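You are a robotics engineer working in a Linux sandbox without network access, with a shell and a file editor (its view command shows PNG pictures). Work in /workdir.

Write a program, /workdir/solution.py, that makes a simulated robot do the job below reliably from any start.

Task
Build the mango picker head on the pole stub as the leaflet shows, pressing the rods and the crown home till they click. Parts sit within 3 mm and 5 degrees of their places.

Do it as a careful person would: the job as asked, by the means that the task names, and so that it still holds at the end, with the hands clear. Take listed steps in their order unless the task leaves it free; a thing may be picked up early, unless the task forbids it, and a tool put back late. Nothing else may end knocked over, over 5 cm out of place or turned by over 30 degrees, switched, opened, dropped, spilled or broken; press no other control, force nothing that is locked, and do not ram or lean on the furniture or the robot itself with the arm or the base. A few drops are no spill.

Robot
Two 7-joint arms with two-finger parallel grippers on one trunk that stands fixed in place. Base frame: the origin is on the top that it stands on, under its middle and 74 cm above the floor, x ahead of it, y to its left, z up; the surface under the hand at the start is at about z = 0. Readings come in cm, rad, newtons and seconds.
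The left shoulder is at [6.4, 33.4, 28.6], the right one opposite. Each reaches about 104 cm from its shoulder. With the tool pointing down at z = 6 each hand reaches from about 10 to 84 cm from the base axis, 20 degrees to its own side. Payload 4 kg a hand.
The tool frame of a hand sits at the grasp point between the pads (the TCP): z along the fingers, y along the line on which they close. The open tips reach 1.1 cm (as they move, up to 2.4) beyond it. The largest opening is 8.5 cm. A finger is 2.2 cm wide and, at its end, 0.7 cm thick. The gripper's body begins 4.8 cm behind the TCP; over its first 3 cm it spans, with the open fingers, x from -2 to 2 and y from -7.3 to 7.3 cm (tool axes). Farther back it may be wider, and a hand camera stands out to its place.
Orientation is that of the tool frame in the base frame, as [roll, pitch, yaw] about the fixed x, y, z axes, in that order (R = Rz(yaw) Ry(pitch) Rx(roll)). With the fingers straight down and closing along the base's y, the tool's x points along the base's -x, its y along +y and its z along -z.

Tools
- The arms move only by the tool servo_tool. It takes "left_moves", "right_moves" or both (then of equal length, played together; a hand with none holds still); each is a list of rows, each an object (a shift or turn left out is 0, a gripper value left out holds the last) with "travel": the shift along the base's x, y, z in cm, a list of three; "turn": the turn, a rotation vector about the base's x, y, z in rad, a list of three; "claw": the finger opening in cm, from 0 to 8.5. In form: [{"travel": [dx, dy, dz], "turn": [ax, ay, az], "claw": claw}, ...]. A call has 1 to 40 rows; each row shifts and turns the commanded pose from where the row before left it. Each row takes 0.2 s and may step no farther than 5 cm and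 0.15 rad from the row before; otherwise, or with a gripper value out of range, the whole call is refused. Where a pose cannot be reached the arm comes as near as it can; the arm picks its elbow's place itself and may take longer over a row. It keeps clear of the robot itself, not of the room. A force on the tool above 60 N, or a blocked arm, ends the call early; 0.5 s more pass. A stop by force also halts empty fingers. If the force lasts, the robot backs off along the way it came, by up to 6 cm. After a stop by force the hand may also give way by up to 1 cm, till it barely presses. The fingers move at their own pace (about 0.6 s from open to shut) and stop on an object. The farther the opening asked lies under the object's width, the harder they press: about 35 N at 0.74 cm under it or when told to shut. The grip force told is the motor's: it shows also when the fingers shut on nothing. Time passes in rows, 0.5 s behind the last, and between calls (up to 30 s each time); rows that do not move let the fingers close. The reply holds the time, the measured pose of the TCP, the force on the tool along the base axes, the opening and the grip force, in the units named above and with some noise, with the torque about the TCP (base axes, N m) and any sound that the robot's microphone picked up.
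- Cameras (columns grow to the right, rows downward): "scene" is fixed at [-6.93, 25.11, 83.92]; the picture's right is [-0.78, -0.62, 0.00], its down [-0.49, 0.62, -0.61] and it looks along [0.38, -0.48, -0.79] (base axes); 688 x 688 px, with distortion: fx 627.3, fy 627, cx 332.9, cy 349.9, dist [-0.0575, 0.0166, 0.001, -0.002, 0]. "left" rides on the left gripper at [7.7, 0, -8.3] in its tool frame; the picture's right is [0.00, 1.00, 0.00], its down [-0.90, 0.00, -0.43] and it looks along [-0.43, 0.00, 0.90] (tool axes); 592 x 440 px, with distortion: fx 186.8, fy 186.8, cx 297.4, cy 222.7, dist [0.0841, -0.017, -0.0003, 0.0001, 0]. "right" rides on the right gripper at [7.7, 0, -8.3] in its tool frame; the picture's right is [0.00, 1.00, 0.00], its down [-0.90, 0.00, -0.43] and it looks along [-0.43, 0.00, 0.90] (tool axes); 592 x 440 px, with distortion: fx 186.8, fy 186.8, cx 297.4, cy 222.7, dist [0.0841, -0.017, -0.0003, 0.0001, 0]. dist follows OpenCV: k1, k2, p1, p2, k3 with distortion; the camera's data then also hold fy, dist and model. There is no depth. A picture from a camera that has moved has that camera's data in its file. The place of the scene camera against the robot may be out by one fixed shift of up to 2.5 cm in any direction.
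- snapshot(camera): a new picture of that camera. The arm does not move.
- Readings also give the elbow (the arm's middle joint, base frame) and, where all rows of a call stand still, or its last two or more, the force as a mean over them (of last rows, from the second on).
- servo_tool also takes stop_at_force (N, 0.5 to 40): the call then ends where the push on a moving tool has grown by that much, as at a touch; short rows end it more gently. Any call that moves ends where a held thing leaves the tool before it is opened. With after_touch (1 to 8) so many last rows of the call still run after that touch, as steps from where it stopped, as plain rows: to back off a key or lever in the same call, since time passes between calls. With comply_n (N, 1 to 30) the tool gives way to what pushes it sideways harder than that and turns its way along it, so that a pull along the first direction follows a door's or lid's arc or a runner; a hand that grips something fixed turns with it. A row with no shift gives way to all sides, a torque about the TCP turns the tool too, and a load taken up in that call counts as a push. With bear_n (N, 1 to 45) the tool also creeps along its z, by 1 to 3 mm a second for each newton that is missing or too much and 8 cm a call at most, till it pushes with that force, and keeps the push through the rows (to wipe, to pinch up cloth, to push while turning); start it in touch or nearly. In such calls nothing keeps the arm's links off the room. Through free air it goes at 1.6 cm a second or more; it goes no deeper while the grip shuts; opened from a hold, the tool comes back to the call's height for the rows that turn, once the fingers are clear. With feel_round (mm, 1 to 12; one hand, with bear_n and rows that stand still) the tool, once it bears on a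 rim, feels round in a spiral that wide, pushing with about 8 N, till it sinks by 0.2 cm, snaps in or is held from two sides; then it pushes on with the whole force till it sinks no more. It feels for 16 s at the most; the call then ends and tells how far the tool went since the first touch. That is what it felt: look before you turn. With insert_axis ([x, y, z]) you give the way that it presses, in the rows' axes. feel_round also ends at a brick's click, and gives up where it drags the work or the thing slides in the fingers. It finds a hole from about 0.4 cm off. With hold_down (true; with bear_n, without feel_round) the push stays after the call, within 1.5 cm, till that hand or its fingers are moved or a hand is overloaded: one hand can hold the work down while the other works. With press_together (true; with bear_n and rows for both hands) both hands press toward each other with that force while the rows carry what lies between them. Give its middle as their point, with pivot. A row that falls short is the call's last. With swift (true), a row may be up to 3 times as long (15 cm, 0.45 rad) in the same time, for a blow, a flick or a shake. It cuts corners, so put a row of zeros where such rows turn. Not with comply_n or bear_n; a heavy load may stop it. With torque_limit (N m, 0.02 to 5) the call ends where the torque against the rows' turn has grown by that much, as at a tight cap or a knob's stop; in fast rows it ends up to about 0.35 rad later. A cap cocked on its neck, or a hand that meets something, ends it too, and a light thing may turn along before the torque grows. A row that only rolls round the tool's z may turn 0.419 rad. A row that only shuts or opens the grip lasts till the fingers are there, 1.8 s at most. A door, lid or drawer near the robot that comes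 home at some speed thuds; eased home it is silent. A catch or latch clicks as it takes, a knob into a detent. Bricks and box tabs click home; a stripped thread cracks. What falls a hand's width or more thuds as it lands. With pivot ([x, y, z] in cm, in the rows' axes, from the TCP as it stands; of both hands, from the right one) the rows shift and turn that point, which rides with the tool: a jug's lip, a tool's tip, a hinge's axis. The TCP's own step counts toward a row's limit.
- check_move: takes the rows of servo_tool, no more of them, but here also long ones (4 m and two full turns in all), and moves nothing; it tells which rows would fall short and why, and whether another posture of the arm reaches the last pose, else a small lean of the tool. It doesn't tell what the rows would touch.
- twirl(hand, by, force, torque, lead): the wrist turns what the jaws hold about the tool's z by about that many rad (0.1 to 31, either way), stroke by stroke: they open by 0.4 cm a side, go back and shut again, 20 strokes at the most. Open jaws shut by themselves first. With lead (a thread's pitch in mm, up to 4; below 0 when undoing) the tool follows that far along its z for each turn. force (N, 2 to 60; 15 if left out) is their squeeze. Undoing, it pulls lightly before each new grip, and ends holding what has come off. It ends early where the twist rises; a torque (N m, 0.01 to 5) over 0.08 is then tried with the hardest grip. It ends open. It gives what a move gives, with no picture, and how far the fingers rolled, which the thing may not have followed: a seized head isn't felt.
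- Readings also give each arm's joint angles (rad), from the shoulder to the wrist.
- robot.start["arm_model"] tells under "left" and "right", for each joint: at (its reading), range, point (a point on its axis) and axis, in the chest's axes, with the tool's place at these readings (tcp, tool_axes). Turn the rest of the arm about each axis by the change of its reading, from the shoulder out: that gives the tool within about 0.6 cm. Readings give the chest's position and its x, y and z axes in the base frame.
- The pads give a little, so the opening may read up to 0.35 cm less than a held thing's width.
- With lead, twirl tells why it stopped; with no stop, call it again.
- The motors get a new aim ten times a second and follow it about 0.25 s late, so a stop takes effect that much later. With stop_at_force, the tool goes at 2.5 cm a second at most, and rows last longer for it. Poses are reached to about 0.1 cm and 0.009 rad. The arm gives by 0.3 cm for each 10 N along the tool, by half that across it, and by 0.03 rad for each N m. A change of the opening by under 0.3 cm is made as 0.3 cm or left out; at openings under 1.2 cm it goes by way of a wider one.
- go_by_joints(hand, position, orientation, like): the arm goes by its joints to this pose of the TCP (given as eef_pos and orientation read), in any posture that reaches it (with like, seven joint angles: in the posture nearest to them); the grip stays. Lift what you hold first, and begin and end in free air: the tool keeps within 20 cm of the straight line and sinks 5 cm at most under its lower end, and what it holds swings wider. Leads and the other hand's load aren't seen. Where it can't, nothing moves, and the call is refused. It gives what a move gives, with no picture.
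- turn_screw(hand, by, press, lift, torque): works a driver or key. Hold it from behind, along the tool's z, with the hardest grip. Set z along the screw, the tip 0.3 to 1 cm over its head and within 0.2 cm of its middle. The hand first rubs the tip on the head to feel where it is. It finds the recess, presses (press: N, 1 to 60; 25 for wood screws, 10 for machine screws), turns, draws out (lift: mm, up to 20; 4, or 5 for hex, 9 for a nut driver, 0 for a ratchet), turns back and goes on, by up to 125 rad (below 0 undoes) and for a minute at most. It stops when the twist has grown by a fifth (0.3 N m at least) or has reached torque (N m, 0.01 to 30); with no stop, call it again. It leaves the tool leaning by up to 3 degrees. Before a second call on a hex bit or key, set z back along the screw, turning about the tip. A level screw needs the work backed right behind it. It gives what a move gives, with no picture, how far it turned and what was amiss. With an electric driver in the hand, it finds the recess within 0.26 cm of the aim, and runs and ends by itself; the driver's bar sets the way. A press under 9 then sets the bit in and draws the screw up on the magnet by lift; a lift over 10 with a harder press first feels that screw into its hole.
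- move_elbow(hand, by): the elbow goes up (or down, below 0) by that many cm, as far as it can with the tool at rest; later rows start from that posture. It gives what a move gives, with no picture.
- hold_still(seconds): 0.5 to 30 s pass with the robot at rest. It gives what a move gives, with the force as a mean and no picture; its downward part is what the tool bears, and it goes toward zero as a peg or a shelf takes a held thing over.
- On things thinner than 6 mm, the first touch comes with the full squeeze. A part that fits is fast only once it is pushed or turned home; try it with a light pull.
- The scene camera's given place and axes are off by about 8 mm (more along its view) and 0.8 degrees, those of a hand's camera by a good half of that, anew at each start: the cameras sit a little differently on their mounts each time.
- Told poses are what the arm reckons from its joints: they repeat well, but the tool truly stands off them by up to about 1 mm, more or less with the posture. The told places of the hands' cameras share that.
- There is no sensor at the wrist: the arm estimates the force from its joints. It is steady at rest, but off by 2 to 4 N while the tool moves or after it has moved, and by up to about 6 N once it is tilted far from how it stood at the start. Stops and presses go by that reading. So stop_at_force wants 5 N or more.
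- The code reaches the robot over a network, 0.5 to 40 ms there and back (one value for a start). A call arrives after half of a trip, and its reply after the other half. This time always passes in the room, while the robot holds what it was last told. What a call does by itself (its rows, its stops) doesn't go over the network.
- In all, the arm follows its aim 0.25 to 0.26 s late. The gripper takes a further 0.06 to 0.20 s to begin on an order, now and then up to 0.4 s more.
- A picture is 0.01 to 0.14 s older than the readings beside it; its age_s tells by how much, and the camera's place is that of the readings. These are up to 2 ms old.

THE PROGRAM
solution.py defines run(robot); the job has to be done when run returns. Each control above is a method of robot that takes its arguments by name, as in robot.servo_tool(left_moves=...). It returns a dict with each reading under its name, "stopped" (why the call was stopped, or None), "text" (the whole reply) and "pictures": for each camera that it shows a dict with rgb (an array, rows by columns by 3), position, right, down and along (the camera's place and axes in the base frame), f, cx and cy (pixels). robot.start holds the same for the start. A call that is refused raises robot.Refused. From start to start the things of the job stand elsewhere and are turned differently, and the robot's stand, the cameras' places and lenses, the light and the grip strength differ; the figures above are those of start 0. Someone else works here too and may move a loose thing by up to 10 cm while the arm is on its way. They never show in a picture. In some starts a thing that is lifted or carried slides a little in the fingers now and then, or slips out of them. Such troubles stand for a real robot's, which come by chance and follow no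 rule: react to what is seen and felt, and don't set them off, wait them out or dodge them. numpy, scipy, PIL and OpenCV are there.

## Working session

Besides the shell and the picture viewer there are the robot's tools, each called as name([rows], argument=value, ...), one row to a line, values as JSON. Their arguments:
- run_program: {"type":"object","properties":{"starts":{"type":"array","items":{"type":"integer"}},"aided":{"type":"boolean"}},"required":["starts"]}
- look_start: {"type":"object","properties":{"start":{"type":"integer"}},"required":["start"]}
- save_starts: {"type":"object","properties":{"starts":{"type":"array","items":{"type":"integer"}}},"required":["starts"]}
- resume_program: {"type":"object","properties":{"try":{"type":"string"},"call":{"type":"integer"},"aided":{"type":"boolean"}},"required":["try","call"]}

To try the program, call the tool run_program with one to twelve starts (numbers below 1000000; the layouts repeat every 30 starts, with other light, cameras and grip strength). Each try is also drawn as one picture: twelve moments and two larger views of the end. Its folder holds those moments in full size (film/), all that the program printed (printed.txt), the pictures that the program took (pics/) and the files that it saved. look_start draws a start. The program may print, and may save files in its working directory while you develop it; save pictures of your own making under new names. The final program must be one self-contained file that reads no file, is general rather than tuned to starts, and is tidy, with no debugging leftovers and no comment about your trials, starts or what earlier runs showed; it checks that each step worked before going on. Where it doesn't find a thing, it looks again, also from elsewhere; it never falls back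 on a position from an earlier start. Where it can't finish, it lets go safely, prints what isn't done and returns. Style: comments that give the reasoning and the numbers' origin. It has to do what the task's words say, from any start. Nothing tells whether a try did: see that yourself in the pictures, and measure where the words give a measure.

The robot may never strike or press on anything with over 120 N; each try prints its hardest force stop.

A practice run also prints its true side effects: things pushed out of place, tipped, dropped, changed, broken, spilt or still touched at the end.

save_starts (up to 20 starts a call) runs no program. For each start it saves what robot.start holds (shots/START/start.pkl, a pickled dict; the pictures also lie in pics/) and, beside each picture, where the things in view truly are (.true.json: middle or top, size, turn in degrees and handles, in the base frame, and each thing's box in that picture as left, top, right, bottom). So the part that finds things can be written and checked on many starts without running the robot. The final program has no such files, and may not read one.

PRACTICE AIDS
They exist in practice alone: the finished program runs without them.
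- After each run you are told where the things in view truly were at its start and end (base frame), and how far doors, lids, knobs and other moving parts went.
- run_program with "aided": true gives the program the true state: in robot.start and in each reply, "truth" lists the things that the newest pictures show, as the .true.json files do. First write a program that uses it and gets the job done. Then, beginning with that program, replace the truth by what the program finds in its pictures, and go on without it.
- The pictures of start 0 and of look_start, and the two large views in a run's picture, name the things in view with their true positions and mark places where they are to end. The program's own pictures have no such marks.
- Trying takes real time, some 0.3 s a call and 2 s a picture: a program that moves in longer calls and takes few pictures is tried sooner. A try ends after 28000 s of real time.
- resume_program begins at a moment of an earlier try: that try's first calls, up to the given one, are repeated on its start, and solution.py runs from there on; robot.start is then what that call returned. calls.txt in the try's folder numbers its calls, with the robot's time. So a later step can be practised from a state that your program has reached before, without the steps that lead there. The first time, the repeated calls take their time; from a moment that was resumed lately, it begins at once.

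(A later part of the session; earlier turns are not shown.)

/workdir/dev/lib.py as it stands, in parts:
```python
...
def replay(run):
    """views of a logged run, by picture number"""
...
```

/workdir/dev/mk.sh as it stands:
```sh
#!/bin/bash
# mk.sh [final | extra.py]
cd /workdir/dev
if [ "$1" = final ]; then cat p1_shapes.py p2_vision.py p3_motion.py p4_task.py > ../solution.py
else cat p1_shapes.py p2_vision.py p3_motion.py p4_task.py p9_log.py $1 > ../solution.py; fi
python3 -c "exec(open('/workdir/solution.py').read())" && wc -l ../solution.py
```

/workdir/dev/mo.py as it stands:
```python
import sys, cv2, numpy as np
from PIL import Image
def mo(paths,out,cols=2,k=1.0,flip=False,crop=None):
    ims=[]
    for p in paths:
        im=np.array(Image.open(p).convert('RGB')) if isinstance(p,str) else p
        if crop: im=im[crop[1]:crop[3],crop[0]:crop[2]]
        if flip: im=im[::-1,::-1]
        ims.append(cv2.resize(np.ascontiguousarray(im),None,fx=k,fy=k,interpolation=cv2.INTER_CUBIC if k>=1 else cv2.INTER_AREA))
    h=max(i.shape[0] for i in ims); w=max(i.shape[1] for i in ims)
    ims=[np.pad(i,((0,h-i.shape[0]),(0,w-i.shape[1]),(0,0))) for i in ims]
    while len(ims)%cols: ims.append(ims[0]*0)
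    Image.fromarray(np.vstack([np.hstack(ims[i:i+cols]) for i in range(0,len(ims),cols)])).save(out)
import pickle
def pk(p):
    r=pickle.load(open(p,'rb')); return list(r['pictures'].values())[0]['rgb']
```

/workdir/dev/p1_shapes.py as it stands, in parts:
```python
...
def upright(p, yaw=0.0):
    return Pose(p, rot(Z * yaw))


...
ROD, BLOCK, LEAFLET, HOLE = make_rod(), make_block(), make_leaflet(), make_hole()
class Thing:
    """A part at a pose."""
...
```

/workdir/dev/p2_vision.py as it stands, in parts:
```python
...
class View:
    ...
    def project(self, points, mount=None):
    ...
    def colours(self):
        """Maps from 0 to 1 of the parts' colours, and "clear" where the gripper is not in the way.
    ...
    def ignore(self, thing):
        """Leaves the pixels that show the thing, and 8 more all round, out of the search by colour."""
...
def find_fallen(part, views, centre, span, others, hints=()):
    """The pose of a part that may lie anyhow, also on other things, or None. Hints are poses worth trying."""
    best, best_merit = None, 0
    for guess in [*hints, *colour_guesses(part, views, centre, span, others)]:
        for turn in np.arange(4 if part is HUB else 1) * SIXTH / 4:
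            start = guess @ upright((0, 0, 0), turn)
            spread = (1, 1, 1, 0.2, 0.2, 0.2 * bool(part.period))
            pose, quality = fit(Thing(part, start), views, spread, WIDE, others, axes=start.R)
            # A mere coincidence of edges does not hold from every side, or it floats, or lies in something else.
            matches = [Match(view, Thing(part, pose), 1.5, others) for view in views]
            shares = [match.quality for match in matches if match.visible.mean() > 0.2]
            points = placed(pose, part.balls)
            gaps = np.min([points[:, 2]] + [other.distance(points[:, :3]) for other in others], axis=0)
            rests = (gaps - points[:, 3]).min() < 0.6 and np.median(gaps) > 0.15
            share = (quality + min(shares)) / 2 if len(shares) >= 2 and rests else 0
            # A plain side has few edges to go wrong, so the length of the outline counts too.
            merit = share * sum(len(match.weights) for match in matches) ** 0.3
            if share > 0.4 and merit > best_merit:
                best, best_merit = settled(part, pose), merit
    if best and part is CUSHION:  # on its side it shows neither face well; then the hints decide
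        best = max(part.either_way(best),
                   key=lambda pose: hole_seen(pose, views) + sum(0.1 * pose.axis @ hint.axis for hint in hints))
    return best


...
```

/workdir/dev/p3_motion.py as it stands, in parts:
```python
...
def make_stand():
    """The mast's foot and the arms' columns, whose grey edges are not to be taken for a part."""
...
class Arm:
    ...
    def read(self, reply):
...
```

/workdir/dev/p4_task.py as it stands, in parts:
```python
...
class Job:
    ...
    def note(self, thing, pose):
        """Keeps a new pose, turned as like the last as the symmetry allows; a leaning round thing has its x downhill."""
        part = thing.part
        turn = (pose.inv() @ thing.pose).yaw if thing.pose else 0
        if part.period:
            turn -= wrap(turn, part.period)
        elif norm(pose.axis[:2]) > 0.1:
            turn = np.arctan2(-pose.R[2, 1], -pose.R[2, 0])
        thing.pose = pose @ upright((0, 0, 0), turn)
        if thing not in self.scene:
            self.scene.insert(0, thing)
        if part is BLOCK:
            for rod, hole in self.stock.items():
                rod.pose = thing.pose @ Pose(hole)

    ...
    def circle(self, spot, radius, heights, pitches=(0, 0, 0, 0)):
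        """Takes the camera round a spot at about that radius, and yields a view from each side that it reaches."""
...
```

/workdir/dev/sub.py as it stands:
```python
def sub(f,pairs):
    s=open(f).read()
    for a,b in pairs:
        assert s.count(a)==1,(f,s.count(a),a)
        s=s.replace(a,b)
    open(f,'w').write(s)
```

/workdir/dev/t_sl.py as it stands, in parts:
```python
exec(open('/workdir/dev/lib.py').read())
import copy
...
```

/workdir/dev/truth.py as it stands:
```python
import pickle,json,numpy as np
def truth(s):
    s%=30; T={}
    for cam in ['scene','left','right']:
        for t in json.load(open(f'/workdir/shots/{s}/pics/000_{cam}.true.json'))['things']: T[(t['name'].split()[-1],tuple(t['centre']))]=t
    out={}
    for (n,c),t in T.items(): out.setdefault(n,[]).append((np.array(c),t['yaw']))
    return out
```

run_program(starts=[22,0,4,7,10,13,15,17,19,20], aided=true)

```text
start 22: the program ran to its end; ended at 263 s after 127 calls; force stops 0; side effects: none; picture: runs/033_start22/film.png
truly, at the start (base frame, cm): picker hub middle [27.1, -2.5, 3.0], turned -31.0 degrees; fruit cushion middle [38.0, 12.2, 1.6], turned 21.0 degrees; basket rod middle [43.3, -10.9, 6.3], turned -87.0 degrees; basket rod middle [43.5, -15.9, 6.3], turned -87.0 degrees; basket rod middle [43.8, -20.8, 6.3], turned -87.0 degrees; basket rod middle [48.8, -10.6, 6.3], turned -87.0 degrees; basket rod middle [49.0, -15.6, 6.3], turned -87.0 degrees; basket rod middle [49.3, -20.6, 6.3], turned -87.0 degrees; finger crown middle [22.5, 15.0, 3.5], turned 21.0 degrees; rod block middle [46.3, -15.7, 1.7], turned -87.0 degrees; leaflet middle [65.8, 2.2, 13.3], turned -90.0 degrees
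truly, at the end (base frame, cm): picker hub middle [34.0, 0.0, 8.0], turned -30.0 degrees; fruit cushion middle [34.0, 0.0, 10.6], turned 37.0 degrees; basket rod middle [43.3, -10.9, 6.3], turned -87.0 degrees; basket rod middle [43.5, -15.9, 6.3], turned -87.0 degrees; basket rod middle [43.8, -20.8, 6.3], turned -87.0 degrees; basket rod middle [48.8, -10.6, 6.3], turned -87.0 degrees; basket rod middle [49.0, -15.6, 6.3], turned -87.0 degrees; basket rod middle [49.3, -20.6, 6.3], turned -87.0 degrees; finger crown middle [22.5, 15.0, 3.5], turned 21.0 degrees
!! INJECT drop of hub at row 5/8 #37
Mishap with the hub: INJECTED: the held thing left the tool
found hub: ([18.3, -6.5, 3.0], 0)  | err [0.1, -0.01, -0.0] dyaw 0.3 tilt 0 z [0.0, 6.0]
!! INJECT drop of cushion at row 8/13 #78
Mishap with the cushion: INJECTED: the held thing left the tool
found cushion: ([35.9, 3.7, 12.0], 1)  | err [0.08, -0.04, -0.13] dyaw -0.0 tilt 0 z [10.5, 13.6]
The picker head is built; the six rods and the crown clicked.
calls 127 pics 32 cpu 52

start 0: the program ran to its end; ended at 299 s after 136 calls; force stops 0; side effects: none; picture: runs/033_start0/film.png
truly, at the start (base frame, cm): picker hub middle [48.5, -9.4, 3.0], turned 73.0 degrees; fruit cushion middle [15.4, 9.8, 1.6], turned 128.0 degrees; basket rod middle [22.0, -22.6, 6.3], turned -76.0 degrees; basket rod middle [23.3, -27.4, 6.3], turned -76.0 degrees; basket rod middle [24.5, -32.3, 6.3], turned -76.0 degrees; basket rod middle [27.4, -21.2, 6.3], turned -76.0 degrees; basket rod middle [28.6, -26.0, 6.3], turned -76.0 degrees; basket rod middle [29.9, -30.9, 6.3], turned -76.0 degrees; finger crown middle [20.3, -3.8, 3.5], turned 27.0 degrees; leaflet middle [68.0, -7.1, 13.3],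 turned -90.0 degrees; rod block middle [26.0, -26.7, 1.7], turned -76.0 degrees
truly, at the end (base frame, cm): picker hub middle [34.0, -5.0, 8.0], turned 150.0 degrees; fruit cushion middle [34.0, -5.0, 10.6], turned 115.0 degrees; basket rod middle [22.0, -22.6, 6.3], turned -76.0 degrees; basket rod middle [23.3, -27.4, 6.3], turned -76.0 degrees; basket rod middle [24.5, -32.3, 6.3], turned -76.0 degrees; basket rod middle [27.4, -21.2, 6.3], turned -76.0 degrees; basket rod middle [28.6, -26.0, 6.3], turned -76.0 degrees; basket rod middle [29.9, -30.9, 6.3], turned -76.0 degrees; finger crown middle [20.3, -3.8, 3.5], turned 27.0 degrees; rod block middle [26.0, -26.7, 1.7], turned -76.0 degrees
!! INJECT drop of hub at row 4/11 #37
Mishap with the hub: INJECTED: the held thing left the tool
found hub: ([43.4, -8.6, 3.0], 0)  | err [0.04, -0.11, -0.0] dyaw -0.0 tilt 0 z [0.0, 6.0]
!! INJECT drop of cushion at row 11/19 #86
Mishap with the cushion: INJECTED: the held thing left the tool
found cushion: ([27.2, 2.7, 1.6], 0)  | err [0.02, 0.11, -0.05] dyaw -0.0 tilt 0 z [0.0, 3.1]
The picker head is built; the six rods and the crown clicked.
calls 136 pics 34 cpu 56

start 4: the program ran to its end; ended at 296 s after 115 calls; force stops 0; side effects: none; picture: runs/033_start4/film.png
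truly, at the start (base frame, cm): picker hub middle [23.6, 18.0, 3.0], turned 176.0 degrees; fruit cushion middle [46.8, 10.5, 1.6], turned 0.0 degrees; basket rod middle [26.5, -5.7, 6.3], turned -117.0 degrees; basket rod middle [24.2, -10.1, 6.3], turned -117.0 degrees; basket rod middle [21.9, -14.6, 6.3], turned -117.0 degrees; basket rod middle [31.4, -8.2, 6.3], turned -117.0 degrees; basket rod middle [29.1, -12.6, 6.3], turned -117.0 degrees; basket rod middle [26.8, -17.1, 6.3], turned -117.0 degrees; finger crown middle [46.6, 32.9, 3.5], turned -153.0 degrees; leaflet middle [64.2, 2.6, 13.3], turned -91.0 degrees; rod block middle [26.7, -11.4, 1.7], turned -117.0 degrees
truly, at the end (base frame, cm): picker hub middle [34.0, 5.0, 8.0], turned 149.0 degrees; fruit cushion middle [33.9, 4.9, 10.6], turned 13.0 degrees; basket rod middle [26.5, -5.7, 6.3], turned -117.0 degrees; basket rod middle [24.2, -10.1, 6.3], turned -117.0 degrees; basket rod middle [21.9, -14.6, 6.3], turned -117.0 degrees; basket rod middle [31.4, -8.2, 6.3], turned -117.0 degrees; basket rod middle [29.1, -12.6, 6.3], turned -117.0 degrees; basket rod middle [26.8, -17.1, 6.3], turned -117.0 degrees; finger crown middle [46.6, 32.9, 3.5], turned -153.0 degrees; rod block middle [26.7, -11.4, 1.7], turned -117.0 degrees
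!! INJECT drop of hub at row 4/13 #40
Mishap with the hub: INJECTED: the held thing left the tool
found hub: ([27.5, 14.3, 3.0], 0)  | err [-0.0, 0.04, -0.0] dyaw -0.4 tilt 0 z [0.0, 6.0]
!! INJECT drop of cushion at row 5/14 #81
Mishap with the cushion: INJECTED: the held thing left the tool
found cushion: ([44.7, 10.1, 1.5], 0)  | err [-0.0, -0.03, -0.05] dyaw 0.0 tilt 0 z [0.0, 3.1]
The picker head is built; the six rods and the crown clicked.
calls 115 pics 31 cpu 56

start 7: the program ran to its end; ended at 235 s after 94 calls; force stops 0; side effects: none; picture: runs/033_start7/film.png
truly, at the start (base frame, cm): picker hub middle [17.7, -2.7, 3.0], turned 154.0 degrees; fruit cushion middle [42.3, 1.0, 1.6], turned -96.0 degrees; basket rod middle [38.4, -7.6, 6.3], turned -103.0 degrees; basket rod middle [37.3, -12.5, 6.3], turned -103.0 degrees; basket rod middle [36.2, -17.3, 6.3], turned -103.0 degrees; basket rod middle [43.8, -8.8, 6.3], turned -103.0 degrees; basket rod middle [42.7, -13.7, 6.3], turned -103.0 degrees; basket rod middle [41.6, -18.6, 6.3], turned -103.0 degrees; finger crown middle [30.1, 20.6, 3.5], turned 72.0 degrees; leaflet middle [66.7, 0.5, 13.3], turned -89.0 degrees; rod block middle [40.0, -13.1, 1.7], turned -103.0 degrees
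truly, at the end (base frame, cm): picker hub middle [34.0, 5.0, 8.0], turned 30.0 degrees; fruit cushion middle [34.1, 5.0, 10.6], turned -79.0 degrees; basket rod middle [38.4, -7.6, 6.3], turned -103.0 degrees; basket rod middle [37.3, -12.5, 6.3], turned -103.0 degrees; basket rod middle [43.8, -8.8, 6.3], turned -103.0 degrees; basket rod middle [42.7, -13.7, 6.3], turned -103.0 degrees; basket rod middle [41.6, -18.6, 6.3], turned -103.0 degrees; finger crown middle [30.1, 20.6, 3.5], turned 72.0 degrees
!! INJECT drop of hub at row 9/14 #37
Mishap with the hub: INJECTED: the held thing left the tool
found hub: ([26.9, -7.8, 3.2], 39)  | err [-0.09, -0.09, -0.11] dyaw 6.0 tilt 40 z [-4.1, 10.6]
!! INJECT drop of cushion at row 10/12 #78
Mishap with the cushion: INJECTED: the held thing left the tool
found cushion: ([33.9, 4.9, 10.4], 2)  | err [-0.17, -0.07, -0.2] dyaw 0.0 tilt 0 z [9.0, 12.1]
The picker head is built; the six rods and the crown clicked.
calls 94 pics 28 cpu 53

start 10: the program ran to its end; ended at 2548 s after 832 calls; force stops 0; side effects: none; picture: runs/033_start10/film.png
truly, at the start (base frame, cm): picker hub middle [22.3, 13.7, 3.0], turned -156.0 degrees; fruit cushion middle [48.4, 17.5, 1.6], turned -141.0 degrees; basket rod middle [16.0, -13.3, 6.3], turned -63.0 degrees; basket rod middle [18.3, -17.8, 6.3], turned -63.0 degrees; basket rod middle [20.5, -22.2, 6.3], turned -63.0 degrees; basket rod middle [20.9, -10.8, 6.3], turned -63.0 degrees; basket rod middle [23.2, -15.3, 6.3], turned -63.0 degrees; basket rod middle [25.4, -19.7, 6.3], turned -63.0 degrees; finger crown middle [34.6, 32.3, 3.5], turned 168.0 degrees; leaflet middle [54.0, -11.5, 13.3], turned -78.0 degrees; rod block middle [20.7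, -16.5, 1.7], turned -63.0 degrees
truly, at the end (base frame, cm): picker hub middle [29.0, -5.0, 8.0], turned 150.0 degrees; basket rod middle [16.0, -13.3, 6.3], turned -63.0 degrees; basket rod middle [18.3, -17.8, 6.3], turned -63.0 degrees; basket rod middle [20.5, -22.2, 6.3], turned -63.0 degrees; basket rod middle [20.9, -10.8, 6.3], turned -63.0 degrees; basket rod middle [23.2, -15.3, 6.3], turned -63.0 degrees; basket rod middle [25.4, -19.7, 6.3], turned -63.0 degrees; finger crown middle [34.6, 32.3, 3.5], turned 168.0 degrees; leaflet middle [54.0, -11.5, 13.3], turned -78.0 degrees; rod block middle [20.7, -16.5, 1.7], turned -63.0 degrees
 tilt 87 z [-1.0, 7.3]
found cushion: None 
found cushion: None 
found cushion: None 
found cushion: None 
found cushion: ([32.8, -1.6, 4.9], 49)  | err [-15.29, -7.13, 1.69] dyaw -0.0 tilt 87 z [-1.0, 7.3]
found cushion: None 
found cushion: None 
found cushion: None 
found cushion: None 
found cushion: ([32.9, -1.6, 5.0], 50)  | err [-15.25, -7.12, 1.79] dyaw -0.0 tilt 87 z [-1.0, 7.3]
found cushion: None 
found cushion: None 
found cushion: None 
found cushion: None 
found cushion: ([32.8, -1.7, 5.0], 50)  | err [-15.25, -7.16, 1.81] dyaw 0.0 tilt 87 z [-1.0, 7.3]
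found cushion: None 
found cushion: None 
found cushion: None 
found cushion: None 
found cushion: ([32.1, -3.0, 0.9], 124)  | err [-15.97, -8.45, -2.3] dyaw 0.0 tilt 87 z [-1.0, 7.3]
Mishap with the cushion: the cushion cannot be reached
found cushion: None 
found cushion: None 
found cushion: None 
found cushion: ([65.0, -7.6, 24.3], 64)  | err [16.91, -13.09, 21.08] dyaw -0.0 tilt 87 z [-1.0, 7.3
Mishap with the cushion: the cushion cannot be reached
found cushion: None 
found cushion: None 
found cushion: None 
found cushion: None 
found cushion: None 
Mishap with the cushion: the cushion is nowhere to be seen
found cushion: None 
found cushion: None 
found cushion: None 
found cushion: None 
found cushion: None 
Mishap with the cushion: the cushion is nowhere to be seen
found cushion: None 
found cushion: ([65.1, -7.4, 24.2], 64) 
Mishap with the cushion: the cushion cannot be reached
found cushion: None 
found cushion: None 
found cushion: None 
found cushion: None 
found cushion: None 
Mishap with the cushion: the cushion is nowhere to be seen
found cushion: None 
found cushion: None 
found cushion: None 
found cushion: None 
found cushion: None 
Mishap with the cushion: the cushion is nowhere to be seen
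found cushion: None 
found cushion: None 
found cushion: None 
found cushion: None 
found cushion: None 
Mishap with the cushion: the cushion is nowhere to be seen
found cushion: None 
found cushion: None 
found cushion: ([33.5, -5.0, 0.6], 138)  | err [-14.6, -10.45, -2.58] dyaw 0.0 tilt 87 z [-1.0, 7.3]
Mishap with the cushion: the cushion cannot be reached
found cushion: None 
found cushion: ([29.6, -7.3, 1.0], 83) 
Mishap with the cushion: the cushion cannot be reached
found cushion: None 
found cushion: ([29.9, -7.3, 1.0], 93) 
Mishap with the cushion: the cushion cannot be reached
Stopped: the cushion could not be fitted in 12 tries. Not fitted: cushion
calls 832 pics 311 cpu 524

start 13: the program ran to its end; ended at 279 s after 124 calls; force stops 0; side effects: none; picture: runs/033_start13/film.png
truly, at the start (base frame, cm): picker hub middle [9.2, 16.4, 3.0], turned 14.0 degrees; fruit cushion middle [34.5, 6.0, 1.6], turned -74.0 degrees; basket rod middle [21.7, -16.4, 6.3], turned -98.0 degrees; basket rod middle [21.0, -21.3, 6.3], turned -98.0 degrees; basket rod middle [20.3, -26.3, 6.3], turned -98.0 degrees; basket rod middle [27.1, -17.1, 6.3], turned -98.0 degrees; basket rod middle [26.4, -22.1, 6.3], turned -98.0 degrees; basket rod middle [25.8, -27.0, 6.3], turned -98.0 degrees; finger crown middle [27.0, 26.8, 3.5], turned -175.0 degrees; leaflet middle [62.2, -10.3, 13.3], turned -85.0 degrees; rod block middle [23.7, -21.7, 1.7], turned -98.0 degrees
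truly, at the end (base frame, cm): picker hub middle [29.0, -5.0, 8.0], turned 30.0 degrees; fruit cushion middle [29.0, -5.0, 10.6], turned -116.0 degrees; basket rod middle [21.7, -16.4, 6.3], turned -98.0 degrees; basket rod middle [21.0, -21.3, 6.3], turned -98.0 degrees; basket rod middle [20.3, -26.3, 6.3], turned -98.0 degrees; basket rod middle [27.1, -17.1, 6.3], turned -98.0 degrees; basket rod middle [26.4, -22.1, 6.3], turned -98.0 degrees; basket rod middle [25.8, -27.0, 6.3], turned -98.0 degrees; finger crown middle [27.0, 26.8, 3.5], turned -175.0 degrees; rod block middle [23.7, -21.7, 1.7], turned -98.0 degrees; leaflet middle [62.2, -10.3, 13.3], turned -85.0 degrees
!! INJECT drop of hub at row 10/19 #41
Mishap with the hub: INJECTED: the held thing left the tool
found hub: ([25.0, 2.7, 3.0], 0)  | err [-0.06, 0.06, 0.0] dyaw -0.2 tilt 0 z [0.0, 6.0]
!! INJECT drop of cushion at row 9/14 #83
Mishap with the cushion: INJECTED: the held thing left the tool
found cushion: ([30.9, -0.8, 12.1], 1)  | err [-0.05, 0.19, 0.03] dyaw 0.0 tilt 0 z [10.5, 13.6]
The picker head is built; the six rods and the crown clicked.
calls 124 pics 32 cpu 53

start 15: the program ran to its end; ended at 444 s after 176 calls; force stops 0; side effects: none; picture: runs/033_start15/film.png
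truly, at the start (base frame, cm): picker hub middle [13.7, 4.8, 3.0], turned 88.0 degrees; fruit cushion middle [42.3, 8.8, 1.6], turned -174.0 degrees; basket rod middle [39.7, -17.9, 6.3], turned -95.0 degrees; basket rod middle [39.3, -22.9, 6.3], turned -95.0 degrees; basket rod middle [38.8, -27.9, 6.3], turned -95.0 degrees; basket rod middle [45.2, -18.3, 6.3], turned -95.0 degrees; basket rod middle [44.7, -23.3, 6.3], turned -95.0 degrees; basket rod middle [44.3, -28.3, 6.3], turned -95.0 degrees; finger crown middle [18.7, 26.3, 3.5], turned 98.0 degrees; leaflet middle [62.6, 3.6, 13.3], turned -84.0 degrees; rod block middle [42.0, -23.1, 1.7], turned -95.0 degrees
truly, at the end (base frame, cm): picker hub middle [29.0, -5.0, 8.0], turned -90.0 degrees; fruit cushion middle [28.9, -5.0, 10.6], turned 90.0 degrees; basket rod middle [39.7, -17.9, 6.3], turned -95.0 degrees; basket rod middle [39.3, -22.9, 6.3], turned -95.0 degrees; basket rod middle [38.8, -27.9, 6.3], turned -95.0 degrees; basket rod middle [45.2, -18.3, 6.3], turned -95.0 degrees; basket rod middle [44.7, -23.3, 6.3], turned -95.0 degrees; basket rod middle [44.3, -28.3, 6.3], turned -95.0 degrees; finger crown middle [18.7, 26.3, 3.5], turned 98.0 degrees; leaflet middle [62.6, 3.6, 13.3], turned -84.0 degrees
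!! INJECT drop of hub at row 10/13 #40
Mishap with the hub: INJECTED: the held thing left the tool
found hub: ([10.2, -9.0, 3.0], 180)  | err [0.06, -0.09, 0.0] dyaw 1.4 tilt 180 z [0.0, 6.0]
Mishap with the hub: the hub has to be turned over first
found hub: ([29.8, -19.9, 3.1], 38)  | err [-0.08, 0.08, -0.16] dyaw 0.2 tilt 39 z [-2.7, 9.3]
!! INJECT drop of hub at row 7/14 #93
Mishap with the hub: INJECTED: the held thing left the tool
found hub: ([29.9, -12.6, 3.0], 0)  | err [-0.02, -0.06, 0.0] dyaw -0.2 tilt 0 z [0.0, 6.0]
!! INJECT drop of cushion at row 11/16 #133
Mishap with the cushion: INJECTED: the held thing left the tool
found cushion: ([44.8, 2.1, 1.6], 0)  | err [0.08, -0.01, -0.05] dyaw -0.0 tilt 0 z [0.0, 3.1]
The picker head is built; the six rods and the crown clicked.
calls 176 pics 44 cpu 110

start 17: the program ran to its end; ended at 154 s after 72 calls; force stops 0; side effects: none; picture: runs/033_start17/film.png
truly, at the start (base frame, cm): picker hub middle [26.3, 12.7, 3.0], turned -136.0 degrees; fruit cushion middle [35.6, 28.1, 1.6], turned 146.0 degrees; basket rod middle [23.4, -7.5, 6.3], turned -113.0 degrees; basket rod middle [21.5, -12.1, 6.3], turned -113.0 degrees; basket rod middle [19.5, -16.7, 6.3], turned -113.0 degrees; basket rod middle [28.5, -9.6, 6.3], turned -113.0 degrees; basket rod middle [26.5, -14.2, 6.3], turned -113.0 degrees; basket rod middle [24.6, -18.8, 6.3], turned -113.0 degrees; finger crown middle [46.3, -4.9, 3.5], turned 15.0 degrees; leaflet middle [68.9, -0.5, 13.3], turned -84.0 degrees; rod block middle [24.0, -13.1, 1.7], turned -113.0 degrees
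truly, at the end (base frame, cm): picker hub middle [34.0, 0.0, 8.0], turned -90.0 degrees; fruit cushion middle [33.9, 0.0, 10.6], turned 163.0 degrees; basket rod middle [23.4, -7.5, 6.3], turned -113.0 degrees; basket rod middle [21.5, -12.1, 6.3], turned -113.0 degrees; basket rod middle [19.5, -16.7, 6.3], turned -113.0 degrees; basket rod middle [28.5, -9.6, 6.3], turned -113.0 degrees; basket rod middle [26.5, -14.2, 6.3], turned -113.0 degrees; finger crown middle [46.3, -4.9, 3.5], turned 15.0 degrees
The picker head is built; the six rods and the crown clicked.
calls 72 pics 19 cpu 11

start 19: the program ran to its end; ended at 281 s after 116 calls; force stops 0; side effects: none; picture: runs/033_start19/film.png
truly, at the start (base frame, cm): picker hub middle [18.5, 19.5, 3.0], turned 113.0 degrees; fruit cushion middle [47.5, 2.7, 1.6], turned -157.0 degrees; basket rod middle [23.6, -7.5, 6.3], turned -94.0 degrees; basket rod middle [23.3, -12.5, 6.3], turned -94.0 degrees; basket rod middle [23.0, -17.5, 6.3], turned -94.0 degrees; basket rod middle [29.1, -7.8, 6.3], turned -94.0 degrees; basket rod middle [28.8, -12.8, 6.3], turned -94.0 degrees; basket rod middle [28.4, -17.8, 6.3], turned -94.0 degrees; finger crown middle [33.5, 36.8, 3.5], turned 61.0 degrees; leaflet middle [64.8, -2.8, 13.3], turned -95.0 degrees; rod block middle [26.0, -12.6, 1.7], turned -94.0 degrees
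truly, at the end (base frame, cm): picker hub middle [29.0, 5.0, 8.0], turned 90.0 degrees; fruit cushion middle [28.9, 5.0, 10.6], turned -86.0 degrees; basket rod middle [23.6, -7.5, 6.3], turned -94.0 degrees; basket rod middle [23.3, -12.5, 6.3], turned -94.0 degrees; basket rod middle [23.0, -17.5, 6.3], turned -94.0 degrees; basket rod middle [29.1, -7.8, 6.3], turned -94.0 degrees; basket rod middle [28.8, -12.8, 6.3], turned -94.0 degrees; basket rod middle [28.4, -17.8, 6.3], turned -94.0 degrees; finger crown middle [33.5, 36.8, 3.5], turned 61.0 degrees; rod block middle [26.0, -12.6, 1.7], turned -94.0 degrees; leaflet middle [64.8, -2.8, 13.3], turned -95.0 degrees
!! INJECT drop of hub at row 8/15 #41
Mishap with the hub: INJECTED: the held thing left the tool
found hub: ([22.6, 18.0, 3.3], 39)  | err [-0.11, 0.12, -0.04] dyaw 6.8 tilt 40 z [-4.1, 10.6]
!! INJECT drop of cushion at row 9/16 #81
Mishap with the cushion: INJECTED: the held thing left the tool
found cushion: ([41.8, 6.1, 1.6], 0)  | err [0.1, 0.17, -0.05] dyaw -0.0 tilt 0 z [0.0, 3.1]
The picker head is built; the six rods and the crown clicked.
calls 116 pics 31 cpu 52

start 20: the program ran to its end; ended at 515 s after 185 calls; force stops 0; side effects: none; picture: runs/033_start20/film.png
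truly, at the start (base frame, cm): picker hub middle [16.4, 7.2, 3.0], turned 82.0 degrees; fruit cushion middle [22.3, -5.6, 1.6], turned -26.0 degrees; basket rod middle [36.6, -12.9, 6.3], turned -81.0 degrees; basket rod middle [37.4, -17.8, 6.3], turned -81.0 degrees; basket rod middle [38.2, -22.7, 6.3], turned -81.0 degrees; basket rod middle [42.1, -12.0, 6.3], turned -81.0 degrees; basket rod middle [42.9, -16.9, 6.3], turned -81.0 degrees; basket rod middle [43.6, -21.9, 6.3], turned -81.0 degrees; finger crown middle [36.6, 17.4, 3.5], turned 70.0 degrees; leaflet middle [69.3, 8.6, 13.3], turned -87.0 degrees; rod block middle [40.1, -17.4, 1.7], turned -81.0 degrees
truly, at the end (base frame, cm): picker hub middle [34.0, 0.0, 8.0], turned -150.0 degrees; fruit cushion middle [34.0, 0.0, 10.6], turned -23.0 degrees; basket rod middle [36.6, -12.9, 6.3], turned -81.0 degrees; basket rod middle [37.4, -17.8, 6.3], turned -81.0 degrees; basket rod middle [38.2, -22.7, 6.3], turned -81.0 degrees; basket rod middle [42.1, -12.0, 6.3], turned -81.0 degrees; basket rod middle [42.9, -16.9, 6.3], turned -81.0 degrees; basket rod middle [43.6, -21.9, 6.3], turned -81.0 degrees; finger crown middle [36.6, 17.4, 3.5], turned 70.0 degrees
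!! INJECT drop of hub at row 8/13 #41
Mishap with the hub: INJECTED: the held thing left the tool
found hub: ([17.3, 13.3, 3.0], 180)  | err [0.05, -0.01, 0.0] dyaw 0.3 tilt 180 z [0.0, 6.0]
Mishap with the hub: the hub has to be turned over first
found hub: ([49.5, 3.2, 3.5], 41)  | err [0.05, 0.02, 0.08] dyaw 8.3 tilt 42 z [-4.2, 11.0]
!! INJECT drop of hub at row 6/13 #86
Mishap with the hub: INJECTED: the held thing left the tool
found hub: ([44.7, -0.8, 3.4], 39)  | err [-0.09, 0.01, 0.12] dyaw -6.3 tilt 40 z [-4.1, 10.6]
Mishap with the hub: stopped in row 4 (right hand): the held thing left the tool; the commanded pose is now the measured one
found hub: ([47.3, 3.3, 3.3], 38)  | err [-0.07, -0.08, -0.02] dyaw 0.3 tilt 39 z [-2.7, 9.3]
!! INJECT drop of cushion at row 5/13 #150
Mishap with the cushion: INJECTED: the held thing left the tool
found cushion: ([24.6, -5.1, 1.6], 0)  | err [0.16, 0.01, -0.05] dyaw 0.0 tilt 0 z [0.0, 3.1]
The picker head is built; the six rods and the crown clicked.
calls 185 pics 49 cpu 142
```

```bash
cd /workdir/runs/033_start10; grep -n "INJECT\|Mishap" log.txt | head -4; grep -n -A22 "INJECT drop of cushion" log.txt | grep "PIC\|fallen\|cands\|TRUTH" | cut -c1-60 ; grep -m3 -A2 "fallen cushion" log.txt | cut -c1-250; grep "find leaflet" log.txt | cut -c1-200
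```

```text
75:!! INJECT drop of hub at row 5/13 #40
76:   #41 t119 r servo 12 {'claw': 0} p[27.61, 2.12, 15.9] F[1.0, -0.3, 0.2] w0.0/19.4 el[20.4, -21.4, 66.41] q3 -0.43 q7 -1.30  STOP INJECTED: the held thing left the tool
77:  TROUBLE in set_in: INJECTED: the held thing left the tool
78:Mishap with the hub: INJECTED: the held thing left the tool
174-  PIC 26 #92 left w 6.99 mount [0.1637, -0.2914, 0.1444,
176-  PIC 27 #94 left w 6.99 mount [0.1637, -0.2914, 0.1444,
178-  PIC 28 #96 left w 6.99 mount [0.1637, -0.2914, 0.1444,
180-  PIC 29 #98 left w 6.99 mount [0.1637, -0.2914, 0.1444,
183-  fallen cushion in 4 8.7s: None
184-    cands 21 [(0.51, [34.4, -3.1, 0.1], 64), (0.44, [32.
185-  TRUTH cushion [48.1, 5.5, 3.2] yaw 128.0 tilt 87 [-1.0
  fallen cushion in 4 8.7s: None
    cands 21 [(0.51, [34.4, -3.1, 0.1], 64), (0.44, [32.2, -2.9, 1.2], 115), (0.44, [32.0, -3.0, 0.7], 117), (0.35, [30.7, -2.1, 2.5], 65), (0.34, [33.5, -2.9, -0.5], 49), (0.32, [30.9, -3.0, -1.3], 17)]
  TRUTH cushion [48.1, 5.5, 3.2] yaw 128.0 tilt 87 [-1.0, 7.3]
--
  fallen cushion in 4 6.6s: [31.63, -2.47, 3.13] yaw 133.7 lean 42.5 | err [-15.71, -7.26, 1.07] dyaw -0.0 tilt 87 z [-1.0, 7.3]
    cands 21 [(0.47, [35.5, -2.4, 1.7], 57), (0.45, [30.2, -2.3, 2.3], 75), (0.44, [32.4, -1.8, 4.3], 42), (0.34, [31.5, -6.9, 0.1], 33), (0.33, [78.0, 45.4, -2.1], 55), (0.32, [78.2, 48.3, -2.3], 55)]
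  TRUTH cushion [48.1, 5.5, 3.2] yaw 128.0 tilt 87 [-1.0, 7.3]
--
  fallen cushion in 4 6.6s: None
    cands 21 [(0.36, [31.3, -2.1, 4.9], 42), (0.19, [26.6, 23.8, 26.4], 62), (0.18, [27.4, 24.7, 25.9], 70), (0.15, [27.1, 25.4, 25.5], 62), (0.11, [28.0, 21.1, 26.7], 67), (0.1, [28.2, 24.3, 26.4], 90)]
  TRUTH cushion [48.1, 5.5, 3.2] yaw 128.0 tilt 87 [-1.0, 7.3]
  find leaflet in 2: [54.06, -11.84, 0.0] yaw -77.8 lean 0.0 | err [0.06, -0.34, -0.05] dyaw 0.2 tilt 0 z [0.0, 26.5]
```

```bash
cd /workdir/dev; export OMP_NUM_THREADS=1; cat > /tmp/v1.py <<'E'
exec(open('/workdir/dev/lib.py').read())
g=replay('033_start10')
vs=[g(n) for n in (26,27,28,29)]
L=Thing(LEAFLET,upright((54.06,-11.84,0),np.radians(-77.8)))
ims=[]
for v in vs:
    v.ignore(L); v.ignore(make_stand())
    im=v.rgb.copy(); im[...,2]=np.where(v.colours['clear']>0,im[...,2],160)
    u=v.project(np.array([[48.1,5.5,3.2]]))[0]; cv2.circle(im,tuple(int(x) for x in u),30,(0,255,0),1); ims.append(im)
mo(ims,'/tmp/a.png',k=0.9)
E
python3 /tmp/v1.py
```

```text
(no output)
```

View /tmp/a.png

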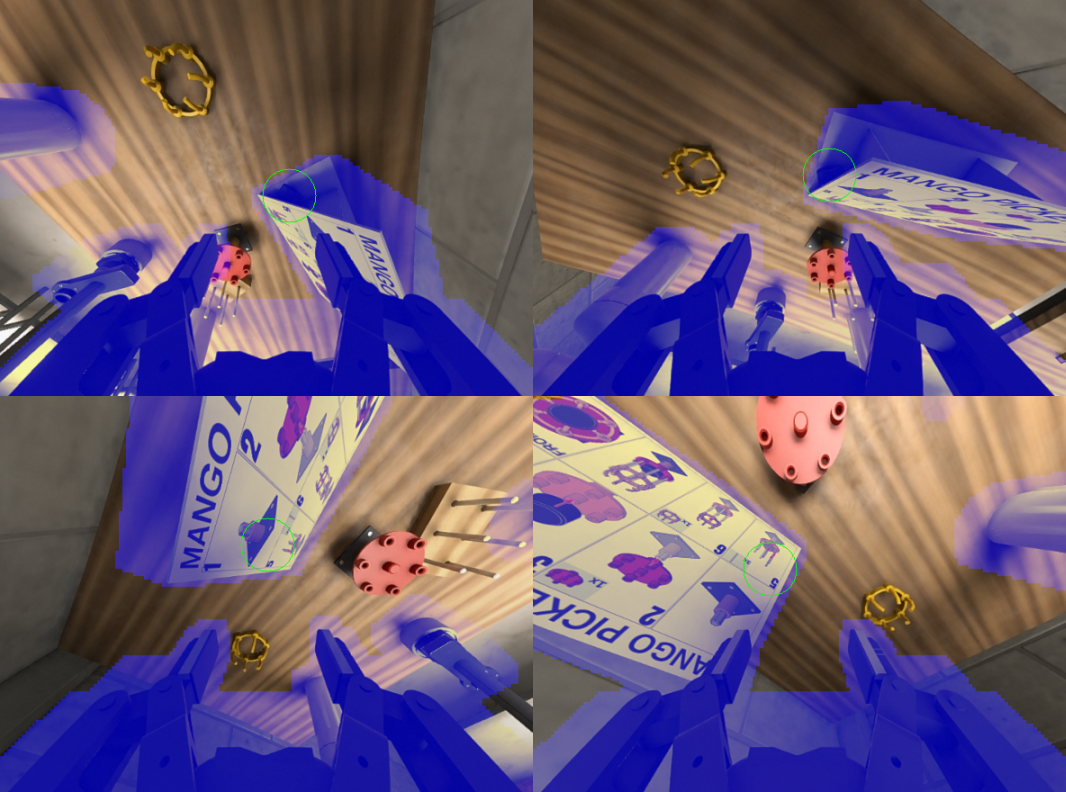

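```bash
cd /workdir/dev; cat > /tmp/e.py <<'E'
import sys; sys.path.insert(0,'/workdir/dev')
from sub import sub
sub('p2_vision.py',[
("rests = (gaps - points[:, 3]).min() < 0.6 and np.median(gaps) > 0.15","rests = (gaps - points[:, 3]).min() < 0.6 and np.median(gaps) > 0.15 and points[:, 2].min() > -0.8"),
])
E
python3 /tmp/e.py; ./mk.sh final; cd ..; awk 'length>120{print FILENAME": "FNR": "length}' solution.py; python3 -m pyflakes solution.py 2>&1 | head; python3 - <<'E'
import ast,re,collections
src=open('/workdir/solution.py').read(); t=ast.parse(src)
names=collections.Counter(re.findall(r'\b[A-Za-z_]\w*\b',src))
for n in ast.walk(t):
    if isinstance(n,(ast.FunctionDef,ast.ClassDef)) and names[n.name]<2: print('unused def',n.name)
    if isinstance(n,ast.Name) and isinstance(n.ctx,ast.Store) and names[n.id]<2: print('unused name',n.id,n.lineno)
    if isinstance(n,ast.Attribute) and isinstance(n.ctx,ast.Store) and names[n.attr]<2: print('unused attr',n.attr,n.lineno)
    if isinstance(n,(ast.Import,ast.ImportFrom)):
        for a in n.names:
            if names[a.asname or a.name]<2: print('unused import',a.name)
    if isinstance(n,ast.FunctionDef):
        used={x.id for x in ast.walk(n) if isinstance(x,ast.Name) and isinstance(x.ctx,ast.Load)}
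        st={x.id for x in ast.walk(n) if isinstance(x,ast.Name) and isinstance(x.ctx,ast.Store)}|{a.arg for a in n.args.args}
        u=st-used-{'_','self'}
        if u: print(n.name,u)
E
grep -n -i "start [0-9]\|trial\|debug\|open(\|earlier\|runs\b" solution.py; sed -n 1,149p solution.py
```

```text
1639 ../solution.py
solution.py: 1062: 121
python3.13: No module named pyflakes
colour_search {'score'}
unused def run
unused def __matmul__
unused def __call__
168:        """outline runs anticlockwise; the counts are samples on each edge."""
"""Builds the mango picker head on the pole stub, in the leaflet's order:
hub on the hex spigot, cushion on the hub's peg, three neighbouring rods, the
other three, crown on the rods. Rods and crown are pressed till they click.

Every part is found by colour, measured by fitting its known outline to the
hand camera's pictures, and measured again in the fingers before it is set in.
Lengths are in cm, angles in rad and forces in N, in the base frame.
"""
import itertools
from dataclasses import dataclass, replace

import cv2
import numpy as np
from scipy.spatial.transform import Rotation

X, Y, Z = np.eye(3)
PI = np.pi


# ---------------------------------------------------------------- geometry

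def rot(vector):
    return Rotation.from_rotvec(vector).as_matrix()


def rotvec(matrix):
    return Rotation.from_matrix(matrix).as_rotvec()


def norm(v):
    return np.linalg.norm(v, axis=-1)


def unit(v):
    return v / np.maximum(norm(v), 1e-12)[..., None]


def wrap(angle, period=2 * PI):
    return (angle + period / 2) % period - period / 2


def heading(angle):
    return np.array([np.cos(angle), np.sin(angle), 0.0])


def swing(a, b):
    """The shortest rotation that takes direction a to direction b."""
    axis = np.cross(a, b)
    return rot(unit(axis) * np.arctan2(norm(axis), a @ b))


def ring(radius, count, z=0.0, first=0.0):
    return np.array([radius * heading(first + 2 * PI * k / count) + z * Z for k in range(count)])


def corners(x, y, z=0.0):
    return np.array([(x, y, z), (-x, y, z), (-x, -y, z), (x, -y, z)], float)


def grid(xs, ys, zs):
    return np.array(list(itertools.product(xs, ys, zs)), float)


def border(x, y, z=0.0, count=4):
    """Points along the four sides of a rectangle."""
    c = corners(x, y, z)
    return np.vstack([np.linspace(a, b, count, endpoint=False) for a, b in zip(c, np.roll(c, -1, 0))])


class Pose:
    """A rigid placement: point in parent = R @ point + p."""

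    def __init__(self, p=(0, 0, 0), R=None):
        self.p = np.array(p, float)
        self.R = np.eye(3) if R is None else R

    def __matmul__(self, other):
        return Pose(self(other.p), self.R @ other.R)

    def __call__(self, points):
        return np.asarray(points, float) @ self.R.T + self.p

    def inv(self):
        return Pose(-self.p @ self.R, self.R.T)

    def shifted(self, by):
        return Pose(self.p + by, self.R)

    def turned(self, by, about):
        return Pose(rot(by) @ (self.p - about) + about, rot(by) @ self.R)

    @property
    def axis(self):
        return self.R[:, 2]

    @property
    def lean(self):
        """Angle between the own z and straight up."""
        return np.arccos(np.clip(self.R[2, 2], -1, 1))

    @property
    def yaw(self):
        level = swing(self.axis, Z) @ self.R
        return np.arctan2(level[1, 0], level[0, 0])


def upright(p, yaw=0.0):
    return Pose(p, rot(Z * yaw))


def apart(a, b):
    """The distance and the angle between two poses."""
    return norm(a.p - b.p), norm(rotvec(a.R @ b.R.T))


def balls(a, b, radius):
    """A capsule as a chain of balls: rows of x, y, z and radius."""
    a, b = np.array(a, float), np.array(b, float)
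    centres = np.linspace(a, b, int(norm(b - a) / radius) + 2)
    return np.c_[centres, np.full(len(centres), radius)]


def placed(pose, chain):
    return np.c_[pose(chain[:, :3]), chain[:, 3]]


def gap(a, b):
    return (norm(a[:, None, :3] - b[:, :3]) - a[:, None, 3] - b[:, 3]).min()


class Shape:
    """A part as convex solids (for hiding and clearance) and edge samples (for fitting)."""

    def __init__(self):
        self.points = np.zeros((0, 3))
        self.tangents = np.zeros((0, 3))
        self.flanks = np.zeros((0, 7))  # cylinder stations: centre, axis, radius
        self.solids = np.zeros((0, 14, 4))  # 14 planes each: normal . x <= offset

    def _edge(self, points, tangents):
        self.points = np.vstack([self.points, points])
        self.tangents = np.vstack([self.tangents, tangents])

    def solid(self, normals, offsets):
        planes = np.c_[normals, offsets]
        self.solids = np.concatenate([self.solids, planes[None, np.arange(14) % len(planes)]])

    def line(self, a, b, count):
        a, b = np.array(a, float), np.array(b, float)
```

```bash
cd /workdir/dev; sed -n 1062p ../solution.py; cat > /tmp/e.py <<'E'
import sys; sys.path.insert(0,'/workdir/dev')
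from sub import sub
sub('p4_task.py',[
('"""Keeps a new pose, turned as like the last as the symmetry allows; a leaning round thing has its x downhill."""',
 '"""Keeps a new pose, turned like the last as far as symmetry allows; a leaning round thing has x downhill."""'),
])
E
python3 /tmp/e.py; ./mk.sh final; awk 'length>120{print FNR": "$0}' ../solution.py; ./mk.sh
```

```text
        """Keeps a new pose, turned as like the last as the symmetry allows; a leaning round thing has its x downhill."""
1639 ../solution.py
1758 ../solution.py
```

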